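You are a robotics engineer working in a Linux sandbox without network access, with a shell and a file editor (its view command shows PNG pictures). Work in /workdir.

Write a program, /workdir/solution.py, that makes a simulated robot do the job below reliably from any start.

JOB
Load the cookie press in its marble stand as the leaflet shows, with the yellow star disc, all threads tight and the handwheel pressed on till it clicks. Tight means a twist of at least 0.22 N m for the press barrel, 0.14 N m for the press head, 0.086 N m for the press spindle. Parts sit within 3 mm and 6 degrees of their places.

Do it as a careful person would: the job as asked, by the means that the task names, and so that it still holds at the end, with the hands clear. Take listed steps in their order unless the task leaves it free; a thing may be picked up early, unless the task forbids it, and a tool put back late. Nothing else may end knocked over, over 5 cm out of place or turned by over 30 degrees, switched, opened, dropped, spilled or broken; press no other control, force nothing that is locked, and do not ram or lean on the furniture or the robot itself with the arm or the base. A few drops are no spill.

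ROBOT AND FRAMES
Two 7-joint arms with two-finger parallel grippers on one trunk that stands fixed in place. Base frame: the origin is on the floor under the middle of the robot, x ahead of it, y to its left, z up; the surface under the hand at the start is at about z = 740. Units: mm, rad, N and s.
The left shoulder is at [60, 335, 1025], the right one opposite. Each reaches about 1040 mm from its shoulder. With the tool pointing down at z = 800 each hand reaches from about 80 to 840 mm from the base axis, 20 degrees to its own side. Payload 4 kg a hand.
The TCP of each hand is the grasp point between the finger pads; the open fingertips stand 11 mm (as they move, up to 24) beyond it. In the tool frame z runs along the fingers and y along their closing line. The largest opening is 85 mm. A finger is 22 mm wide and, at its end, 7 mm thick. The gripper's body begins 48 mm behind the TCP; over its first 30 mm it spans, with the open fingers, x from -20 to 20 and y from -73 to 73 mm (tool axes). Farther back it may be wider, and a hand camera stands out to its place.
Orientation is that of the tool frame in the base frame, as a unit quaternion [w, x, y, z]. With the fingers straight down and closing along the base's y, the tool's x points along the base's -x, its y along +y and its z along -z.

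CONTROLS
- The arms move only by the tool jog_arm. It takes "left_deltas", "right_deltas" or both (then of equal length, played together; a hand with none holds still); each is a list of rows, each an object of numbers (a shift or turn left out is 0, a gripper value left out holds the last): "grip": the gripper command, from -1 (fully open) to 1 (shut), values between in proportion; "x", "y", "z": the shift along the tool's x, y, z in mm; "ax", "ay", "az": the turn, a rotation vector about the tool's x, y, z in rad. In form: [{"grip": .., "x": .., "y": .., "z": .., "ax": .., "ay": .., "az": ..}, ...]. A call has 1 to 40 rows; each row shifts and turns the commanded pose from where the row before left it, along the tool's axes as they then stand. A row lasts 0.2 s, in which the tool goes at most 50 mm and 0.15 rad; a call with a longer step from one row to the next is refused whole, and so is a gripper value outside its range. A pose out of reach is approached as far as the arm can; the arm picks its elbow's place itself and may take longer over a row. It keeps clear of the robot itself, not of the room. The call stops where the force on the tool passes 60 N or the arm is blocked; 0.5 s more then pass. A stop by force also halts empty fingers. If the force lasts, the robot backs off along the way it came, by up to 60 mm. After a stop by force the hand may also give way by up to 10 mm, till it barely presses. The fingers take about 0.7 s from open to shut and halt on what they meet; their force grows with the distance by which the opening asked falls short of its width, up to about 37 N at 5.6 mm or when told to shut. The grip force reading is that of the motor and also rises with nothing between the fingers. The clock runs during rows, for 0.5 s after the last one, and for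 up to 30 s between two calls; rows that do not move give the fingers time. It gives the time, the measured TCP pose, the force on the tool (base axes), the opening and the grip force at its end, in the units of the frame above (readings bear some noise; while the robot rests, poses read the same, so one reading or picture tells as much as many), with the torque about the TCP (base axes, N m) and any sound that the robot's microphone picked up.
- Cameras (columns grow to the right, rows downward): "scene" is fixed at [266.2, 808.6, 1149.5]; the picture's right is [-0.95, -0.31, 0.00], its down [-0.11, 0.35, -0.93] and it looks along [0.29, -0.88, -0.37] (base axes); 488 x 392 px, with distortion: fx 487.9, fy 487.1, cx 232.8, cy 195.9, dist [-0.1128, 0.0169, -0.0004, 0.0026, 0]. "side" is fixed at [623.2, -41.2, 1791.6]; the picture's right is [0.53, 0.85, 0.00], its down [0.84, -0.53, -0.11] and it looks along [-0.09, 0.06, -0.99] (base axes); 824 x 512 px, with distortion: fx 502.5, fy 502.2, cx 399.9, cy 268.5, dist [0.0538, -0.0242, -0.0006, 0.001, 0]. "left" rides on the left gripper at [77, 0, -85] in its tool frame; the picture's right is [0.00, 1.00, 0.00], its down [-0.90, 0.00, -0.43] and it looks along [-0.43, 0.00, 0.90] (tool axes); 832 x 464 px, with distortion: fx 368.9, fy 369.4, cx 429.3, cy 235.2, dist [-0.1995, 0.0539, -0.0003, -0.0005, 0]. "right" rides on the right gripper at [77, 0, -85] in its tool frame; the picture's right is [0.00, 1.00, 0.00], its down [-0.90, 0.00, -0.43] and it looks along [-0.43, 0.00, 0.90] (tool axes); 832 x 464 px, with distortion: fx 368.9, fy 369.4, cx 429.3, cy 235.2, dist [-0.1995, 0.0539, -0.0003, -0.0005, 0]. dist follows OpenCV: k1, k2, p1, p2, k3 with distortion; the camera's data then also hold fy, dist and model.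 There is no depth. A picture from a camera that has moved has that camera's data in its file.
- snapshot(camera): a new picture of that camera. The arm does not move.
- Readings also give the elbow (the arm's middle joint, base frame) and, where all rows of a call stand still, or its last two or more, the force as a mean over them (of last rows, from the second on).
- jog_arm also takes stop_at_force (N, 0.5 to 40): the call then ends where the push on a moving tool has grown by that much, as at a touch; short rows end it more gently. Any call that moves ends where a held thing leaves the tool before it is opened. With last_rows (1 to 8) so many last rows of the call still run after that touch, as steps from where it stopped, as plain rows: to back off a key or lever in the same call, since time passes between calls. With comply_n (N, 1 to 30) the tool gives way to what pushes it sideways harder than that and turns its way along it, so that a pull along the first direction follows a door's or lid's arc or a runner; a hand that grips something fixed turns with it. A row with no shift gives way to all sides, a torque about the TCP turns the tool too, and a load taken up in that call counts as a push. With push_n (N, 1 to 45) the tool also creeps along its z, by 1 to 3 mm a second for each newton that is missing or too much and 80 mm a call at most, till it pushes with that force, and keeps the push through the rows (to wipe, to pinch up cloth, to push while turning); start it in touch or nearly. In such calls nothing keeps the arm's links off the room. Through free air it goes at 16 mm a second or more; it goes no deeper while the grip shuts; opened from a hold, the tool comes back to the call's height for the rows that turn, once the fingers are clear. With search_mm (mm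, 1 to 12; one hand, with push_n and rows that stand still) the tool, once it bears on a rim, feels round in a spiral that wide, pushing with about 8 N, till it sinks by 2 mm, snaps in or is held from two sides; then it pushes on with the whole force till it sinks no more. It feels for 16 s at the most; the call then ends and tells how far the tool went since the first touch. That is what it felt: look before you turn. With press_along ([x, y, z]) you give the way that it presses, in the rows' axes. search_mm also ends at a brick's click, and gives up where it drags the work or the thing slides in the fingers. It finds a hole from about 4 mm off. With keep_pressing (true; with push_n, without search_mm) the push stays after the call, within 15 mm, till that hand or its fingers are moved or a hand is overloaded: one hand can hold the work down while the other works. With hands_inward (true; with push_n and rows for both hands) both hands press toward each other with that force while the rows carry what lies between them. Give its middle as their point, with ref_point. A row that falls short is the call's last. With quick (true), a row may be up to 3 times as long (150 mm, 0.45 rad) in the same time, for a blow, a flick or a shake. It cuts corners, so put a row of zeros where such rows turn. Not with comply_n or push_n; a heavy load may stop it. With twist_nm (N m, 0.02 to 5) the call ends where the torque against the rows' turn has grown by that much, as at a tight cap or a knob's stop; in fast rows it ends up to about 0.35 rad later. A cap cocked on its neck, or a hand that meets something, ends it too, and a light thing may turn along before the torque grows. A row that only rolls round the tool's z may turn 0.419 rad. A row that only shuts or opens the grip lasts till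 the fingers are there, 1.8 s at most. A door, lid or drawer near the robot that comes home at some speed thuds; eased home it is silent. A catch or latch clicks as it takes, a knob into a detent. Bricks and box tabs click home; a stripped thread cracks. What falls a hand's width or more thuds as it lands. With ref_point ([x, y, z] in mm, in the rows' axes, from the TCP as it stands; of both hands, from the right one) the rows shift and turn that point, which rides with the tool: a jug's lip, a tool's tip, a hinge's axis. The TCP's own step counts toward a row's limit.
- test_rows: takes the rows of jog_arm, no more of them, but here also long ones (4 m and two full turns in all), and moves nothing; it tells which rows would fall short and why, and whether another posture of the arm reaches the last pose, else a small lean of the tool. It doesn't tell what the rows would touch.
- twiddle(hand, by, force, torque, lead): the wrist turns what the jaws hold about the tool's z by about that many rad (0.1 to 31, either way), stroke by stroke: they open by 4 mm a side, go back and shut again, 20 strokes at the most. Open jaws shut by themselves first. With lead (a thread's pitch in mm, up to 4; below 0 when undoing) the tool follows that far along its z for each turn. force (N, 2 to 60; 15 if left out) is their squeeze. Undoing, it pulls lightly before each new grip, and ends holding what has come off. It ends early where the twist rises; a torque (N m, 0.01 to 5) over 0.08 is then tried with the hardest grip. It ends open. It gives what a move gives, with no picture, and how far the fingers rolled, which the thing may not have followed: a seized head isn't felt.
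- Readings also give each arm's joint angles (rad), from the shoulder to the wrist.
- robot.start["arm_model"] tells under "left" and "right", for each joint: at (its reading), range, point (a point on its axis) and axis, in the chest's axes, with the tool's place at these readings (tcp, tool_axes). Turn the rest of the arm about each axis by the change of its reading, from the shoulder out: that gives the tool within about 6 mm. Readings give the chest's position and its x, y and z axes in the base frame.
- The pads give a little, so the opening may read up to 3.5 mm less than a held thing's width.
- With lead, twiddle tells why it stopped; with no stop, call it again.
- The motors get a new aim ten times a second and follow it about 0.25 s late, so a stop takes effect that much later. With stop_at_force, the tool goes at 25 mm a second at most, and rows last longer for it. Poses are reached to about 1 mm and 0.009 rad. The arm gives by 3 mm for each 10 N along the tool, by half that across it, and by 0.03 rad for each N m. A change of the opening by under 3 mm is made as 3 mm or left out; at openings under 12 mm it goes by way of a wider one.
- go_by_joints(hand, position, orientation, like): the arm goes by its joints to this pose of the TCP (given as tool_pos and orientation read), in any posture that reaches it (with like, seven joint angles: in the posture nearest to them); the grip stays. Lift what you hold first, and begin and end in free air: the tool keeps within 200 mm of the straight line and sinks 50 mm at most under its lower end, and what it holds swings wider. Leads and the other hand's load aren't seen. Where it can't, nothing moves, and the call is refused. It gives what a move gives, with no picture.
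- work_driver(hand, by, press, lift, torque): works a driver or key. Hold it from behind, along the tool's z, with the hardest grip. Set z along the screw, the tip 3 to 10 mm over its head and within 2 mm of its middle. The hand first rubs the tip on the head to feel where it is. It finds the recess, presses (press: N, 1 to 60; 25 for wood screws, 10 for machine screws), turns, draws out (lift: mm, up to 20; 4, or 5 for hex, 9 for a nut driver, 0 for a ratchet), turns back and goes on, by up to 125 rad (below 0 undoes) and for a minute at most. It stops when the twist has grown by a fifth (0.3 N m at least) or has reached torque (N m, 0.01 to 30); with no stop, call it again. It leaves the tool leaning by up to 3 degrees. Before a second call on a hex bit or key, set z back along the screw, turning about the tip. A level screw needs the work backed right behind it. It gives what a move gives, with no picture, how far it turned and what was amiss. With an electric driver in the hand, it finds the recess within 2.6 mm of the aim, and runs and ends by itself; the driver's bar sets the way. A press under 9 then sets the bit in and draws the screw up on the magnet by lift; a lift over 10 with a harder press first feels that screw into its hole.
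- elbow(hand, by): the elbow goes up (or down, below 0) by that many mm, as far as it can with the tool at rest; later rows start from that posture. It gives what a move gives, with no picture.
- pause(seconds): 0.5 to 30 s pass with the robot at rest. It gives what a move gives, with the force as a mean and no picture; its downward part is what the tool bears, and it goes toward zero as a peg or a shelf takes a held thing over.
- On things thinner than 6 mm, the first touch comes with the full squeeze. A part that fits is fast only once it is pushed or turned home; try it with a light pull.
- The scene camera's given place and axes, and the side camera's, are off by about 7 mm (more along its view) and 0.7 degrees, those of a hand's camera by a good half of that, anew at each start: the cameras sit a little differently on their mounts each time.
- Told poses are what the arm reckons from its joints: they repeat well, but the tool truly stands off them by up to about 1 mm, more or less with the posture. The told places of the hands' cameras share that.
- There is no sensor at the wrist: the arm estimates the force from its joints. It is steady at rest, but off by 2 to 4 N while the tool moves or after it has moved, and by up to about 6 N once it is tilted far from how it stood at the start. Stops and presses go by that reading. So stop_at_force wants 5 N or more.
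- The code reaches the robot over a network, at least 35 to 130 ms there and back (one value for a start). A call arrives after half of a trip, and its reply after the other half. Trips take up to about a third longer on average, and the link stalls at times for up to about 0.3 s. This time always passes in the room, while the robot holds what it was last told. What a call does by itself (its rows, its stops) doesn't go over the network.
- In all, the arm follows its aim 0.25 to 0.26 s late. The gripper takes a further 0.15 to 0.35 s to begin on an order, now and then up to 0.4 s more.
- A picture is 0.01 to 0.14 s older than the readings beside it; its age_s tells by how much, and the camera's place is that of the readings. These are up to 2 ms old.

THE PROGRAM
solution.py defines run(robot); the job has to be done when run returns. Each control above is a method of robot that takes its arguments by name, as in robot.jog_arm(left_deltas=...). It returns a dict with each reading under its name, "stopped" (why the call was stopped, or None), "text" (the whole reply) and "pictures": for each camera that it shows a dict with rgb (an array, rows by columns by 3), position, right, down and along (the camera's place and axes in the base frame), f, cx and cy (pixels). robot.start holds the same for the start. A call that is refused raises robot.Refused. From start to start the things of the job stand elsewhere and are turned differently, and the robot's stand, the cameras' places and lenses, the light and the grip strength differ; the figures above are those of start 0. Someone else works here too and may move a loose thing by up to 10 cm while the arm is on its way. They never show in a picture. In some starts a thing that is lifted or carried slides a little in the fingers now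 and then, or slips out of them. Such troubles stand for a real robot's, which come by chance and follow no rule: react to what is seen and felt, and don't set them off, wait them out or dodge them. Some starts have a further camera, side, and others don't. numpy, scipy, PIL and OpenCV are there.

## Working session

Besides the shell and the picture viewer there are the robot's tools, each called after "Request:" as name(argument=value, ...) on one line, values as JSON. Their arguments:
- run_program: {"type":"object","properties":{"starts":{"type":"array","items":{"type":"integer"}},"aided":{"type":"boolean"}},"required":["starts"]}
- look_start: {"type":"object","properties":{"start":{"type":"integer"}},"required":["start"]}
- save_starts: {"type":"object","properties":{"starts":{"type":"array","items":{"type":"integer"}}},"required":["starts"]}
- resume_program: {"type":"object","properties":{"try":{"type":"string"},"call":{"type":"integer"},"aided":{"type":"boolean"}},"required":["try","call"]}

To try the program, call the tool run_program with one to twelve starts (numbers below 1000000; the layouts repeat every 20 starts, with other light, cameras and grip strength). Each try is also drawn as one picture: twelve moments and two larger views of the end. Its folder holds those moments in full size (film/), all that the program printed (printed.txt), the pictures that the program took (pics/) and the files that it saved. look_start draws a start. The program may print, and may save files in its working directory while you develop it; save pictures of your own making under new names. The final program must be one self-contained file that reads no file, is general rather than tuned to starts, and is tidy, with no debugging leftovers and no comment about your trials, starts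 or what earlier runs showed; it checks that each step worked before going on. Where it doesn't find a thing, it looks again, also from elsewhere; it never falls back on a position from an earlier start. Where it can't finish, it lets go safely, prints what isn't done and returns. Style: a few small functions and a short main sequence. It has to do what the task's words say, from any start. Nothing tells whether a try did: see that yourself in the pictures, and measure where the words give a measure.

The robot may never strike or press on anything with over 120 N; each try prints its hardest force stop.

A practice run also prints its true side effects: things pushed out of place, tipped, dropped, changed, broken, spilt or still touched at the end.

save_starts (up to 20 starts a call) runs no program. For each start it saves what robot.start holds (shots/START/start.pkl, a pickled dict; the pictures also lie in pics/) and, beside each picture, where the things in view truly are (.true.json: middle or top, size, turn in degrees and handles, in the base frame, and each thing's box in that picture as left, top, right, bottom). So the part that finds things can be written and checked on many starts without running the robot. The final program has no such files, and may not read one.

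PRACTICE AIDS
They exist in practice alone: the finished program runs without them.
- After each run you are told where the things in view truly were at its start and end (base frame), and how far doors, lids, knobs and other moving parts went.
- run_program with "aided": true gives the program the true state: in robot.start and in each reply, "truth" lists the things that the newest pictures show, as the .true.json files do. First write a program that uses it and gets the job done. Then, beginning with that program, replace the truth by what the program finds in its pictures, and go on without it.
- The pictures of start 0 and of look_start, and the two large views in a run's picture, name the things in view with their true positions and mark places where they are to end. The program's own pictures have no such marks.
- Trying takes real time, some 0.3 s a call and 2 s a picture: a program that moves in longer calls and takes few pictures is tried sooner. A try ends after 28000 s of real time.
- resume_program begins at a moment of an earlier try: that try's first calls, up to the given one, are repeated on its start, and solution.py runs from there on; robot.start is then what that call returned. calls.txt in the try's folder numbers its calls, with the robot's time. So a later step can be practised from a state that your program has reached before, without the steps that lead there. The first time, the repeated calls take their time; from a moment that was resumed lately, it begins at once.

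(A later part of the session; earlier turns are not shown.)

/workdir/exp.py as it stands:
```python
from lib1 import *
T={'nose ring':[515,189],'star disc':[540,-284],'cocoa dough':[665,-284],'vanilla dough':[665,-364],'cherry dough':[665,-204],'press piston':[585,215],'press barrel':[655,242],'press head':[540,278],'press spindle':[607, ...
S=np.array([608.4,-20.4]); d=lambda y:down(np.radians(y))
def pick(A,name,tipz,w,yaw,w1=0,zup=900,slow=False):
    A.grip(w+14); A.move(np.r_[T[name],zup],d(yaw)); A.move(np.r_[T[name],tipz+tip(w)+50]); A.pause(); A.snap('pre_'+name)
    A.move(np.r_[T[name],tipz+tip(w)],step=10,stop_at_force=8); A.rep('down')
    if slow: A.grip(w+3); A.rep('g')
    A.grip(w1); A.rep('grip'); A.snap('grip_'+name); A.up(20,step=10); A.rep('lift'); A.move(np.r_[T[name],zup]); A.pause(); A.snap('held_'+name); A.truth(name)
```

```bash
cd /workdir && cat cal0.py fing0.py show.py solution.py; ls runs; ls runs/007_start2; ls shots/0 shots/0/pics; cat shots/0/pics/*left*.true.json | head -80
```

```text
from vis0 import *
import glob
np.set_printoptions(precision=3,suppress=True,linewidth=200)
def model(x,v,m):
    # x: px,py,pz,yaw,R,af,h
    R=Rot.from_euler('z',x[3]).as_matrix(); c=x[:3]; cam=v.cam(m)[0]
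    out=[]
    for (P,N),inner in ((circle(x[4],0),0),(hexagon(x[5],0),1)):
        P=P@R.T+c; N=N@R.T
        out.append((P,N*(-1 if inner else 1)))
    P=np.vstack([o[0] for o in out]); N=np.vstack([o[1] for o in out])
    facing=((cam-P)*N).sum(1)>0
    return P,N,facing
for use_tool in (0,1):
  for h in('left','right'):
    V=[View(pickle.load(open(f,'rb')),use_tool) for f in sorted(glob.glob(f'runs/004*/cal_{h}*.pkl'))]
    x=np.r_[608,-20,772,np.radians(-2),38,55,10,np.zeros(6)]
    for rng in(24,20,20,14,14,14,8,8,4,3,3):
        obs=[]
        for v in V:
            P,N,fc=model(x,v,x[7:]); P=P-np.outer(fc,[0,0,x[6]])
            uv=v.project(P,x[7:]); T=v.project(P+np.cross([0,0,1],N)*.1,x[7:])-uv; n=np.c_[-T[:,1],T[:,0]]; n/=np.linalg.norm(n,axis=1)[:,None]
            n*=np.sign(((v.project(P+N*.1,x[7:])-uv)*n).sum(1))[:,None]
            e,g=edges(v,uv,n,rng,1); obs.append((e,n,fc,g>2))
        def res(x):
            r=[]
            for v,(e,n,fc,ok) in zip(V,obs):
                P,N,_=model(x,v,x[7:]); P=P-np.outer(fc,[0,0,x[6]])
                r.append(((v.project(P,x[7:])-e)*n).sum(1)*ok)
            return np.concatenate(r)
        s=least_squares(res,x,loss='cauchy',f_scale=rng/3,x_scale='jac'); x=s.x
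    print(use_tool,h,x[:7],x[7:10],np.degrees(x[10:]),np.median(abs(s.fun).reshape(len(V),-1),1))
    ims=[]
    for v,(e,n,fc,ok) in zip(V,obs):
        P,N,_=model(x,v,x[7:]); P=P-np.outer(fc,[0,0,x[6]]); ims.append(draw(v,v.project(P,x[7:]),None))
    tile(ims,f'tmp/cal_{h}.png')
from vis0 import *
import glob
np.set_printoptions(precision=3,suppress=True,linewidth=200)
ims=[]
for h,m in(('left',[-1.4,.57,-2.2,-.104,.52,.094]),('right',[-2.8,-1.8,3.8,-.05,1.0,-.3])):
    ps=[pickle.load(open(f,'rb')) for f in sorted(glob.glob(f'runs/004*/cal_{h}*.pkl'))]
    p=dict(ps[0]); p['rgb']=np.mean([q['rgb'] for q in ps],0).astype(np.float32)
    C=Rot.from_matrix(CAM_R).as_matrix()
    p['right'],p['down'],p['along']=C.T; p['position']=CAM_POS
    v=View(p); m=np.r_[m[:3],np.radians(m[3:])]
    P=[]
    for s in(-1,1):
        for u in np.linspace(0,1,15):
            P+=[[-11,s*42.5,11-37.5*u],[11,s*42.5,11-37.5*u],[11,s*49.5,11-37.5*u],[-11+22*u,s*42.5,11],[11,s*(42.5+7*u),11]]
    P=np.array(P); uv=v.project(P,m)
    for s in(-1,1): ims.append(draw(v,uv[P[:,1]*s>0],None,sc=5,pad=30))
tile(ims,'tmp/a.png',cols=2,size=800)
import sys,pickle,cv2,numpy as np,glob
# show.py run out names...   (crop centre, upscale)
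run=glob.glob(f'/workdir/runs/{sys.argv[1]}*')[0]; out=sys.argv[2]
ims=[]
for n in sys.argv[3:]:
    p=pickle.load(open(f'{run}/{n}.pkl','rb'))
    im=p['rgb'][:,:,::-1].copy()
    im=np.clip(im*(230/np.percentile(im,99.5)),0,255).astype(np.uint8)
    im=cv2.rotate(im,cv2.ROTATE_180)
    im=im[60:420,200:640]
    im=cv2.resize(im,None,fx=2,fy=2,interpolation=cv2.INTER_CUBIC)
    cv2.putText(im,n,(5,25),0,0.8,(0,255,255),2); ims.append(im)
if len(ims)%2: ims.append(ims[0]*0)
cv2.imwrite(f'/workdir/tmp/{out}.png',np.vstack([np.hstack(ims[i:i+2]) for i in range(0,len(ims),2)]))
import sys; sys.path.insert(0,'/workdir')
from exp import *
def run(robot):
    L=Arm(robot,'left'); R=Arm(robot,'right')
    a=np.radians(60)
    swing(L,S,-.5,-.3); L.rep('first'); L.grip(34); L.truth('press spindle')
    z=975-.3
    def at(yaw,z):
        Q=lean(yaw,22); return np.r_[S,z]-Q[:,2]*(tip(24)-9),Q
    L.move(*at(30,z))
    for i in range(22):
        L.grip(21); m0=L.get('moment')[2]
        swing(L,S,-a,-4/6,twist_nm=0.3); L.rep(f'stroke{i}'); st=L.last['stopped']; m1=L.get('moment')[2]
        yaw=np.degrees(np.arctan2(-L.R[0,1],L.R[1,1]))
        L.grip(31); m2=L.get('moment')[2]; print('   Mz',m0,m1,m2,L.get('joint angles'))
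        if i%3==0 or i>16: L.truth('press spindle','marble stand')
        z=max(z-4/360*(30-yaw),963)
        swing(L,S,np.radians(30-yaw),0)
        L.move(*at(30,z))
    for w in(22,21,19,0):
        L.grip(w); m0=L.get('moment')[2]
        for k in range(4):
            swing(L,S,-.06,0); L.rep(f'over{w}')
        L.truth('press spindle','press head','marble stand')
        L.grip(31); L.rep('open'); L.move(*at(30,z))
    L.up(50)
    L.move(np.r_[S,1040],d(0)); L.move([500,280,1040])
    pick(L,'press handwheel',754,46,0,zup=1030)
    L.move(np.r_[S,1030]); L.rep('above')
    L.move(np.r_[S,995],step=1.5,stop_at_force=6); L.rep('in'); L.truth('press handwheel')
    for f in(15,25,30,35,40,45):
        L.jog([{'z':0}]*8,push_n=f); L.rep(f'push{f}'); L.truth('press handwheel')
        if 'click' in L.last['text']: break
    L.pause(); L.rep('after'); L.sync()
    L.up(5,step=1.5); L.rep('back');L.truth('press handwheel')
002_start2
003_start2
004_start2
005_start2
006_start2
007_start2
008_start2
009_start2
after_barrel.pkl
after_cherry dough.pkl
after_cocoa dough.pkl
after_head.pkl
after_piston.pkl
after_vanilla dough.pkl
calls.txt
film
film.png
grip_cherry dough.pkl
grip_cocoa dough.pkl
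grip_press head.pkl
grip_press piston.pkl
grip_press spindle.pkl
grip_vanilla dough.pkl
held_cherry dough.pkl
held_cocoa dough.pkl
held_press head.pkl
held_press piston.pkl
held_press spindle.pkl
held_vanilla dough.pkl
in_cherry dough.pkl
in_cocoa dough.pkl
in_head.pkl
in_piston.pkl
in_spindle.pkl
in_vanilla dough.pkl
look_cherry dough.pkl
look_cocoa dough.pkl
look_head.pkl
look_piston.pkl
look_spindle.pkl
look_vanilla dough.pkl
pics
pre_cherry dough.pkl
pre_cocoa dough.pkl
pre_press head.pkl
pre_press piston.pkl
pre_press spindle.pkl
pre_vanilla dough.pkl
printed.txt
solution.py
shots/0:
pics
start.pkl

shots/0/pics:
000_left.json
000_left.png
000_left.true.json
000_right.json
000_right.png
000_right.true.json
000_scene.json
000_scene.png
000_scene.true.json
000_side.json
000_side.png
000_side.true.json
{"time_s": 0.0, "things": [{"name": "marble stand", "centre": [572.0, -15.0, 756.0], "size": [160.0, 160.0, 32.0], "yaw": 98.0, "tilt": 0, "foot_top_z": [740.0, 772.0], "box": [139, 140, 299, 288]}, {"name": "nose ring", "centre": [522.0, 188.0, 756.0], "size": [53.0, 61.0, 24.0], "yaw": -77.0, "tilt": 0, "foot_top_z": [744.0, 768.0], "box": [349, 147, 406, 205]}, {"name": "star disc", "centre": [508.0, -283.0, 758.0], "size": [44.0, 44.0, 4.0], "yaw": -81.0, "tilt": 0, "foot_top_z": [756.0, 760.0], "box": [0, 161, 41, 195]}, {"name": "cocoa dough", "centre": [632.0, -264.0, 757.0], "size": [36.0, 36.0, 26.0], "yaw": -81.0, "tilt": 0, "foot_top_z": [744.0, 770.0], "box": [60, 248, 95, 277]}, {"name": "vanilla dough", "centre": [644.0, -343.0, 757.0], "size": [36.0, 36.0, 26.0], "yaw": -81.0, "tilt": 0, "foot_top_z": [744.0, 770.0], "box": [12, 255, 55, 283]}, {"name": "cherry dough", "centre": [619.0, -185.0, 757.0], "size": [36.0, 36.0, 26.0], "yaw": -81.0, "tilt": 0, "foot_top_z":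 [744.0, 770.0], "box": [103, 239, 135, 270]}, {"name": "press piston", "centre": [595.0, 205.0, 762.0], "size": [37.0, 37.0, 36.0], "yaw": -77.0, "tilt": 0, "foot_top_z": [744.0, 780.0], "box": [381, 219, 413, 253]}, {"name": "press barrel", "centre": [668.0, 222.0, 801.0], "size": [45.0, 45.0, 115.0], "yaw": -77.0, "tilt": 0, "foot_top_z": [744.0, 859.0], "box": [387, 269, 432, 362]}, {"name": "press head", "centre": [558.0, 274.0, 757.0], "size": [54.0, 54.0, 26.0], "yaw": -77.0, "tilt": 0, "foot_top_z": [744.0, 770.0], "box": [433, 181, 480, 229]}, {"name": "press spindle", "centre": [637.0, 354.0, 791.0], "size": [24.0, 24.0, 94.0], "yaw": -77.0, "tilt": 0, "foot_top_z": [744.0, 838.0], "box": [520, 275, 546, 310]}, {"name": "press handwheel", "centre": [484.0, 328.0, 758.0], "size": [46.0, 46.0, 29.0], "yaw": -77.0, "tilt": 0, "foot_top_z": [744.0, 773.0], "box": [488, 119, 535, 166]}, {"name": "press tray", "centre": [579.0, 274.0, 762.0], "size": [250.0, 270.0, 44.0], "yaw": -77.0, "tilt": 0, "foot_top_z": [740.0, 784.0], "box": [319, 81, 566, 326]}, {"name": "flower disc", "centre": [496.0, -204.0, 758.0], "size": [44.0, 44.0, 4.0], "yaw": -81.0, "tilt": 0, "foot_top_z": [756.0, 760.0], "box": [53, 149, 91, 186]}, {"name": "diamond disc", "centre": [521.0, -362.0, 758.0], "size": [44.0, 44.0, 4.0], "yaw": -81.0, "tilt": 0, "foot_top_z": [756.0, 760.0]}, {"name": "dough tray", "centre": [582.0, -271.0, 748.0], "size": [250.0, 270.0, 16.0], "yaw": -81.0, "tilt": 0, "foot_top_z": [740.0, 756.0], "box": [-2, 105, 177, 321]}]}
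```

View /workdir/start0/pics/000_scene.png

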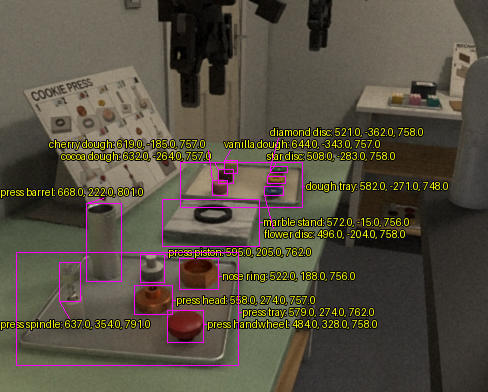

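View /workdir/shots/0/pics/000_left.png

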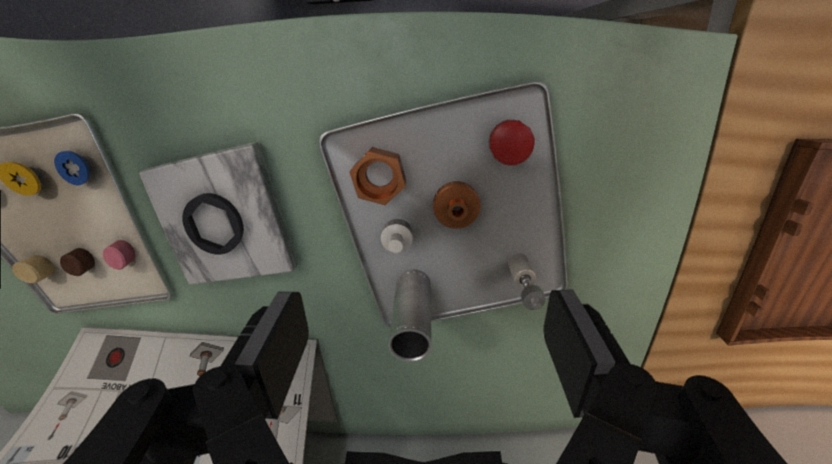

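```bash
cd /workdir && python3 - <<'E'
import cv2,numpy as np
for h in('left','right'):
    ims=[]
    for s in range(20):
        im=cv2.imread(f'shots/{s}/pics/000_{h}.png'); im=cv2.resize(im,None,fx=.6,fy=.6,interpolation=cv2.INTER_AREA); cv2.putText(im,str(s),(5,25),0,.8,(0,255,255),2); ims.append(im)
    cv2.imwrite(f'tmp/m_{h}.png',np.vstack([np.hstack(ims[i:i+4]) for i in range(0,20,4)]))
E
ls runs/003_start2 runs/005_start2 runs/006_start2 runs/008_start2 runs/009_start2; cat shots/0/pics/000_left.json
```

```text
runs/003_start2:
barrel.pkl
calls.txt
disc.pkl
disc2.pkl
dough.pkl
film
film.png
head.pkl
pics
printed.txt
ring.pkl
solution.py
spindle.pkl
spindle2.pkl
stand.pkl
stand2.pkl
wheel.pkl
wheel2.pkl

runs/005_start2:
after_disc.pkl
after_ring.pkl
calls.txt
film
film.png
grip_nose ring.pkl
grip_press barrel.pkl
grip_star disc.pkl
held_nose ring.pkl
held_press barrel.pkl
held_star disc.pkl
in_barrel.pkl
in_disc.pkl
in_ring.pkl
look_barrel.pkl
look_disc.pkl
look_ring.pkl
pics
pre_nose ring.pkl
pre_press barrel.pkl
pre_star disc.pkl
printed.txt
solution.py

runs/006_start2:
after_disc.pkl
calls.txt
film
film.png
grip_press barrel.pkl
grip_star disc.pkl
held_press barrel.pkl
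held_star disc.pkl
in_barrel.pkl
in_disc.pkl
look_barrel.pkl
look_disc.pkl
pics
pre_press barrel.pkl
pre_star disc.pkl
printed.txt
solution.py

runs/008_start2:
after_spindle.pkl
after_wheel.pkl
calls.txt
film
film.png
grip_press handwheel.pkl
held_press handwheel.pkl
in_wheel.pkl
look_wheel.pkl
pics
pre_press handwheel.pkl
printed.txt
solution.py

runs/009_start2:
calls.txt
film
film.png
grip_press handwheel.pkl
held_press handwheel.pkl
pics
pre_press handwheel.pkl
printed.txt
solution.py
{"position": [410.8, 241.5, 1133.1], "right": [0.0002, 1.0, 0.0001], "down": [0.9031, -0.0002, 0.4296], "along": [0.4296, -0.0, -0.9031], "f": 368.9, "cx": 429.3, "cy": 235.2, "fy": 369.4, "dist": [-0.1995, 0.0539, -0.0003, -0.0005, 0], "model": "radial", "age_s": 0.085}
```

View /workdir/tmp/m_left.png

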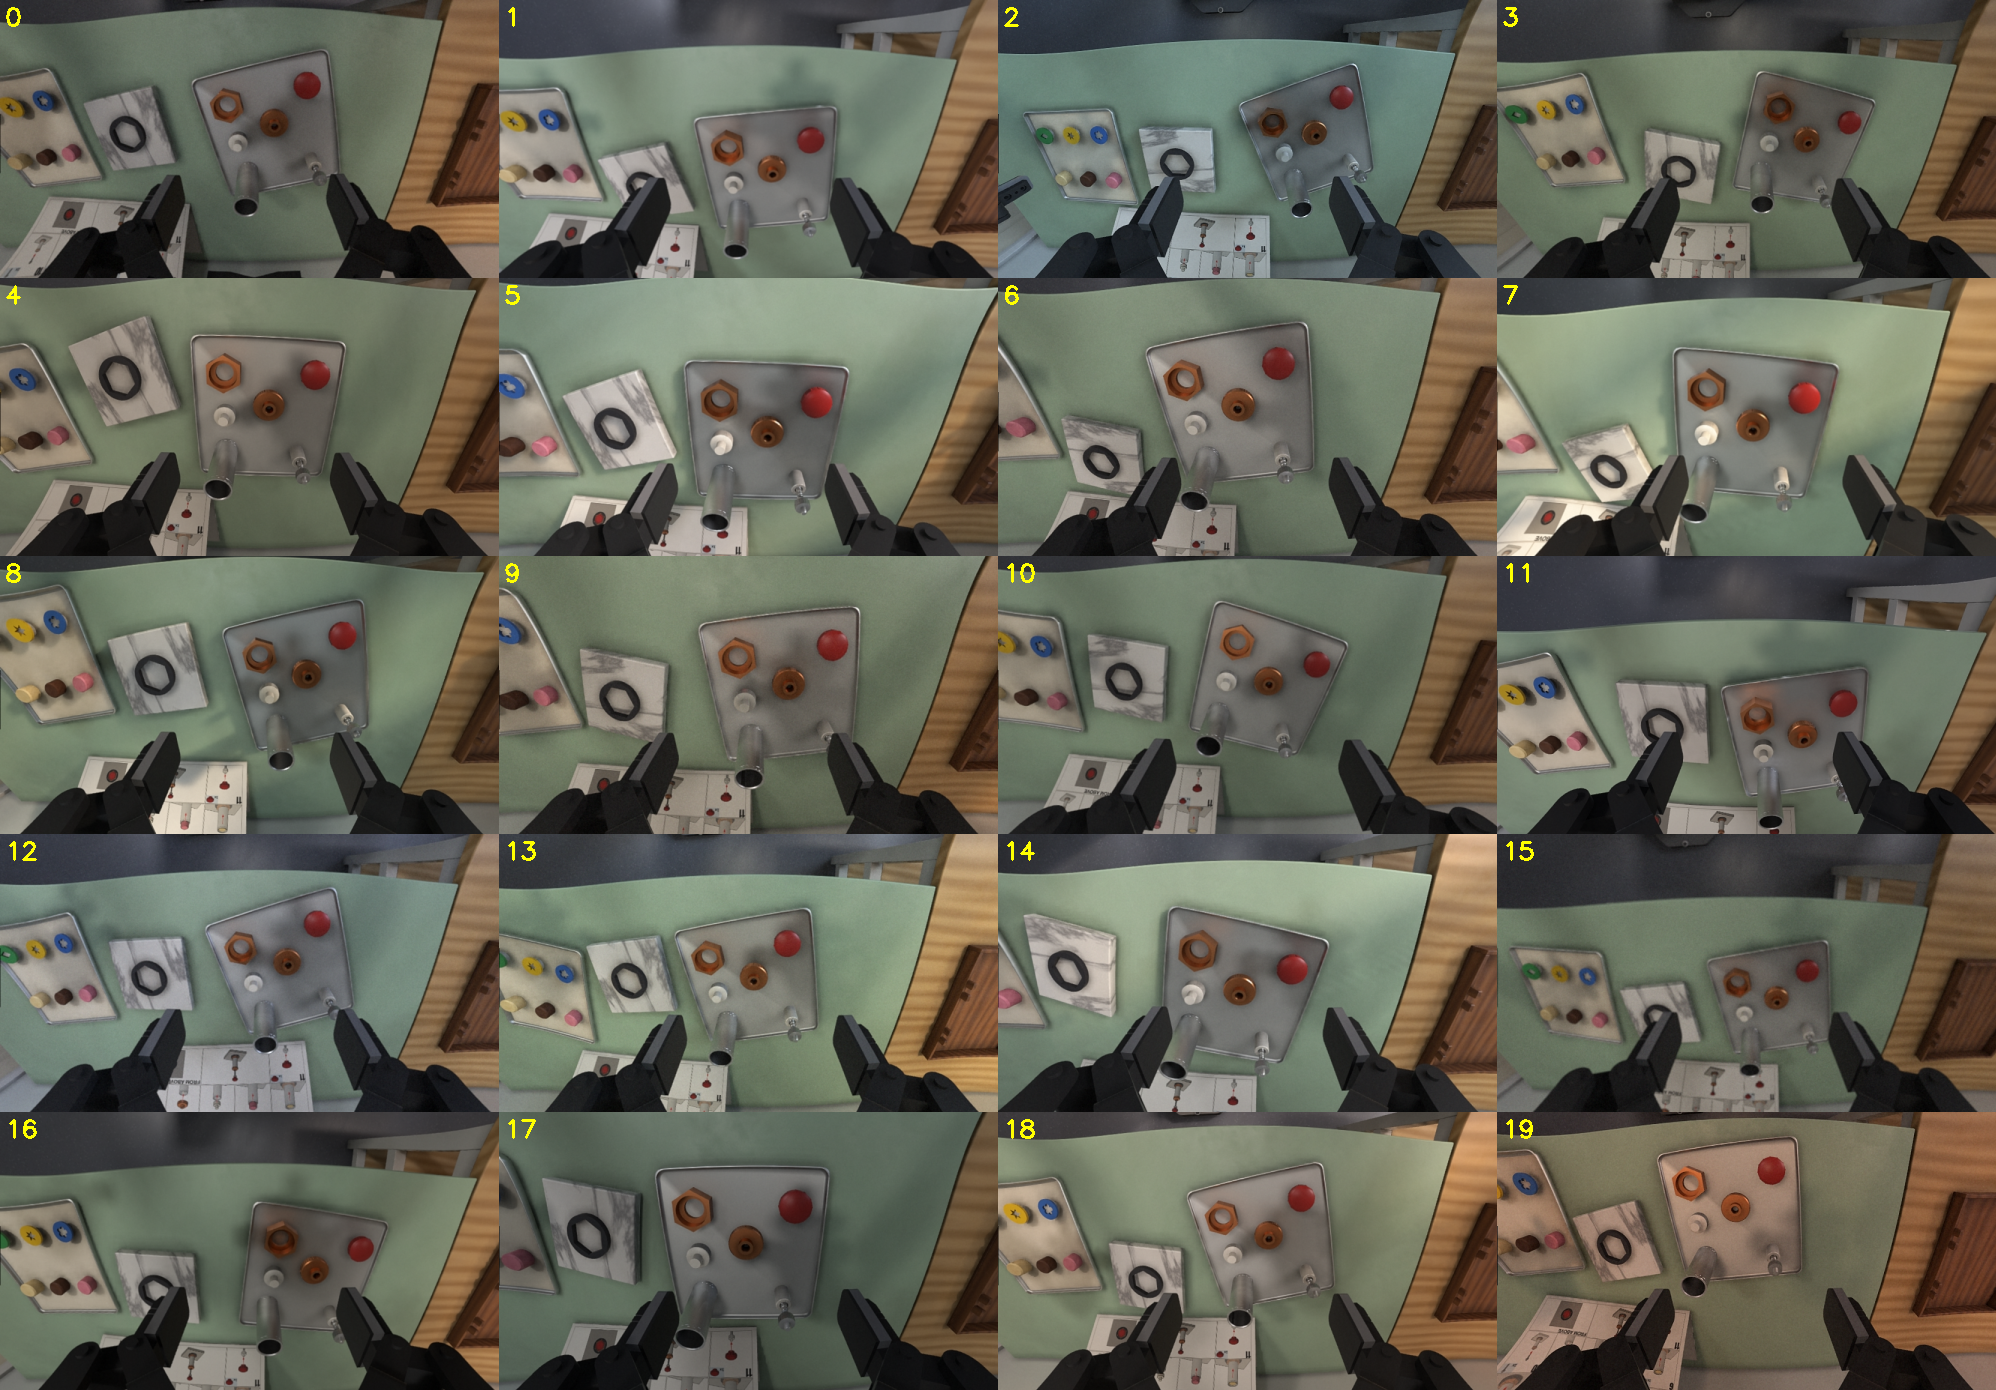

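View /workdir/tmp/m_right.png

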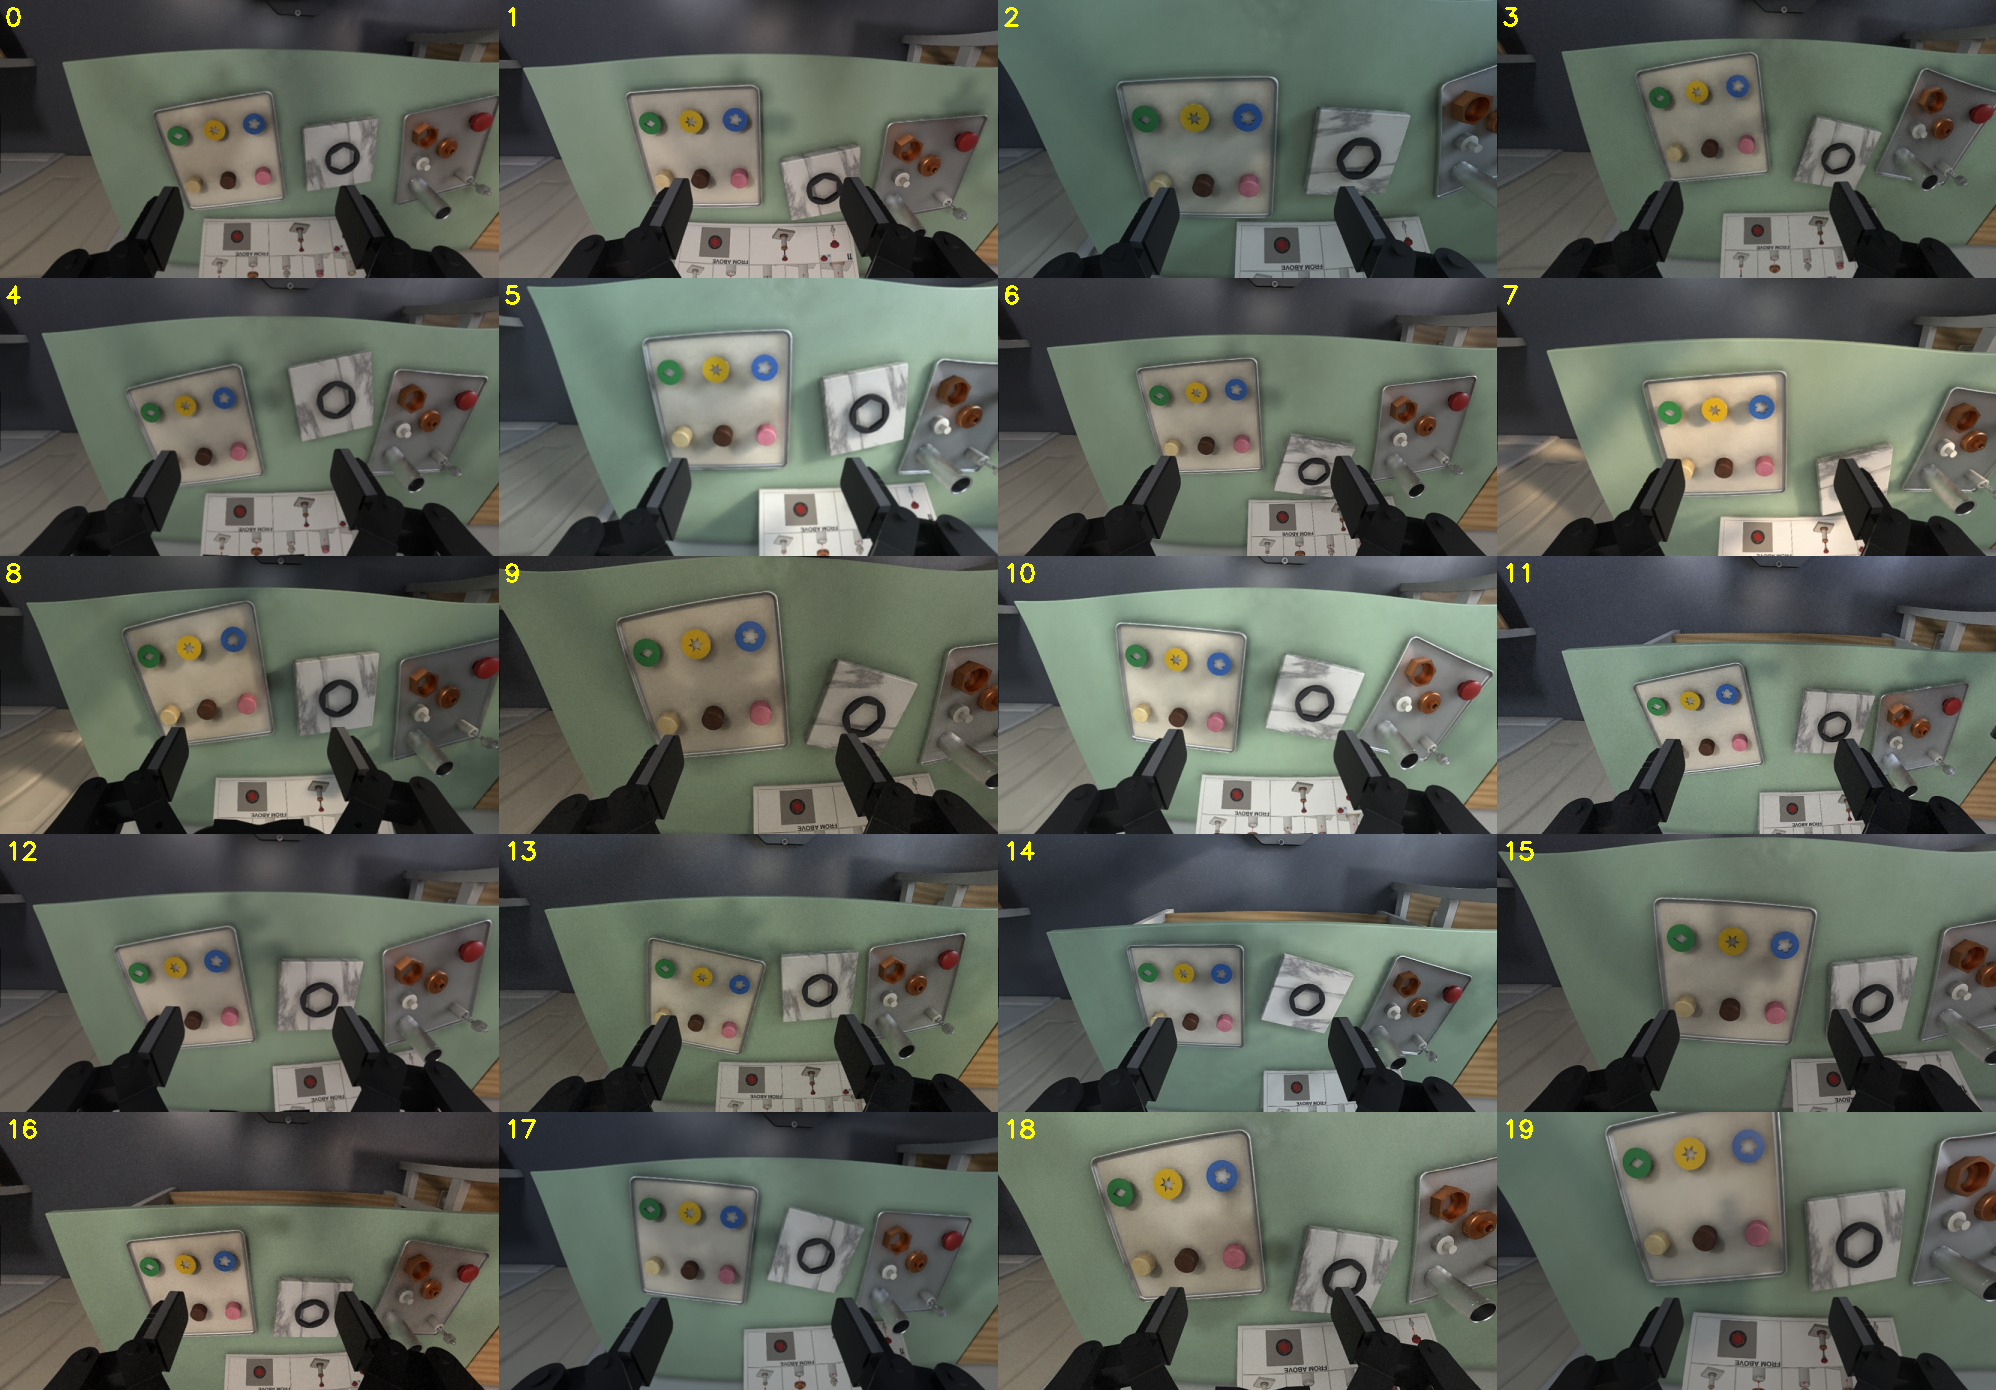

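```bash
cd /workdir && cat > show2.py <<'E'
import sys,pickle,cv2,numpy as np,glob
# show2.py out cols run/name ...
out=sys.argv[1]; cols=int(sys.argv[2]); ims=[]
for a in sys.argv[3:]:
    r,n=a.split('/')
    p=pickle.load(open(glob.glob(f'/workdir/runs/{r}*/{n}.pkl')[0],'rb'))
    im=p['rgb'][:,:,::-1].copy()
    im=np.clip(255*(im/np.percentile(im,99.5))**.8,0,255).astype(np.uint8)
    im=im[100:464,230:630]
    im=cv2.resize(im,None,fx=1.25,fy=1.25,interpolation=cv2.INTER_CUBIC)
    cv2.putText(im,n,(5,20),0,0.6,(0,255,255),2); ims.append(im)
while len(ims)%cols: ims.append(ims[0]*0)
cv2.imwrite(f'/workdir/tmp/{out}.png',np.vstack([np.hstack(ims[i:i+cols]) for i in range(0,len(ims),cols)]))
E
python3 show2.py a 4 "005/pre_nose ring" "005/held_nose ring" 005/look_ring 005/after_ring "006/pre_star disc" "006/held_star disc" 006/look_disc 006/after_disc "006/pre_press barrel" "006/held_press barrel" 006/look_barrel 007/after_barrel
python3 show2.py b 4 "007/pre_cocoa dough" "007/held_cocoa dough" "007/look_cocoa dough" "007/after_cherry dough" "007/pre_press piston" "007/held_press piston" 007/look_piston 007/after_piston "007/pre_press head" "007/held_press head" 007/look_head 007/after_head
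python3 show2.py c 4 "007/pre_press spindle" "007/held_press spindle" 007/look_spindle 008/after_spindle "008/pre_press handwheel" "008/held_press handwheel" 008/look_wheel 008/after_wheel "007/pre_vanilla dough" "007/held_vanilla dough" "007/after_vanilla dough" "007/after_cocoa dough"
```

```text
(no output)
```

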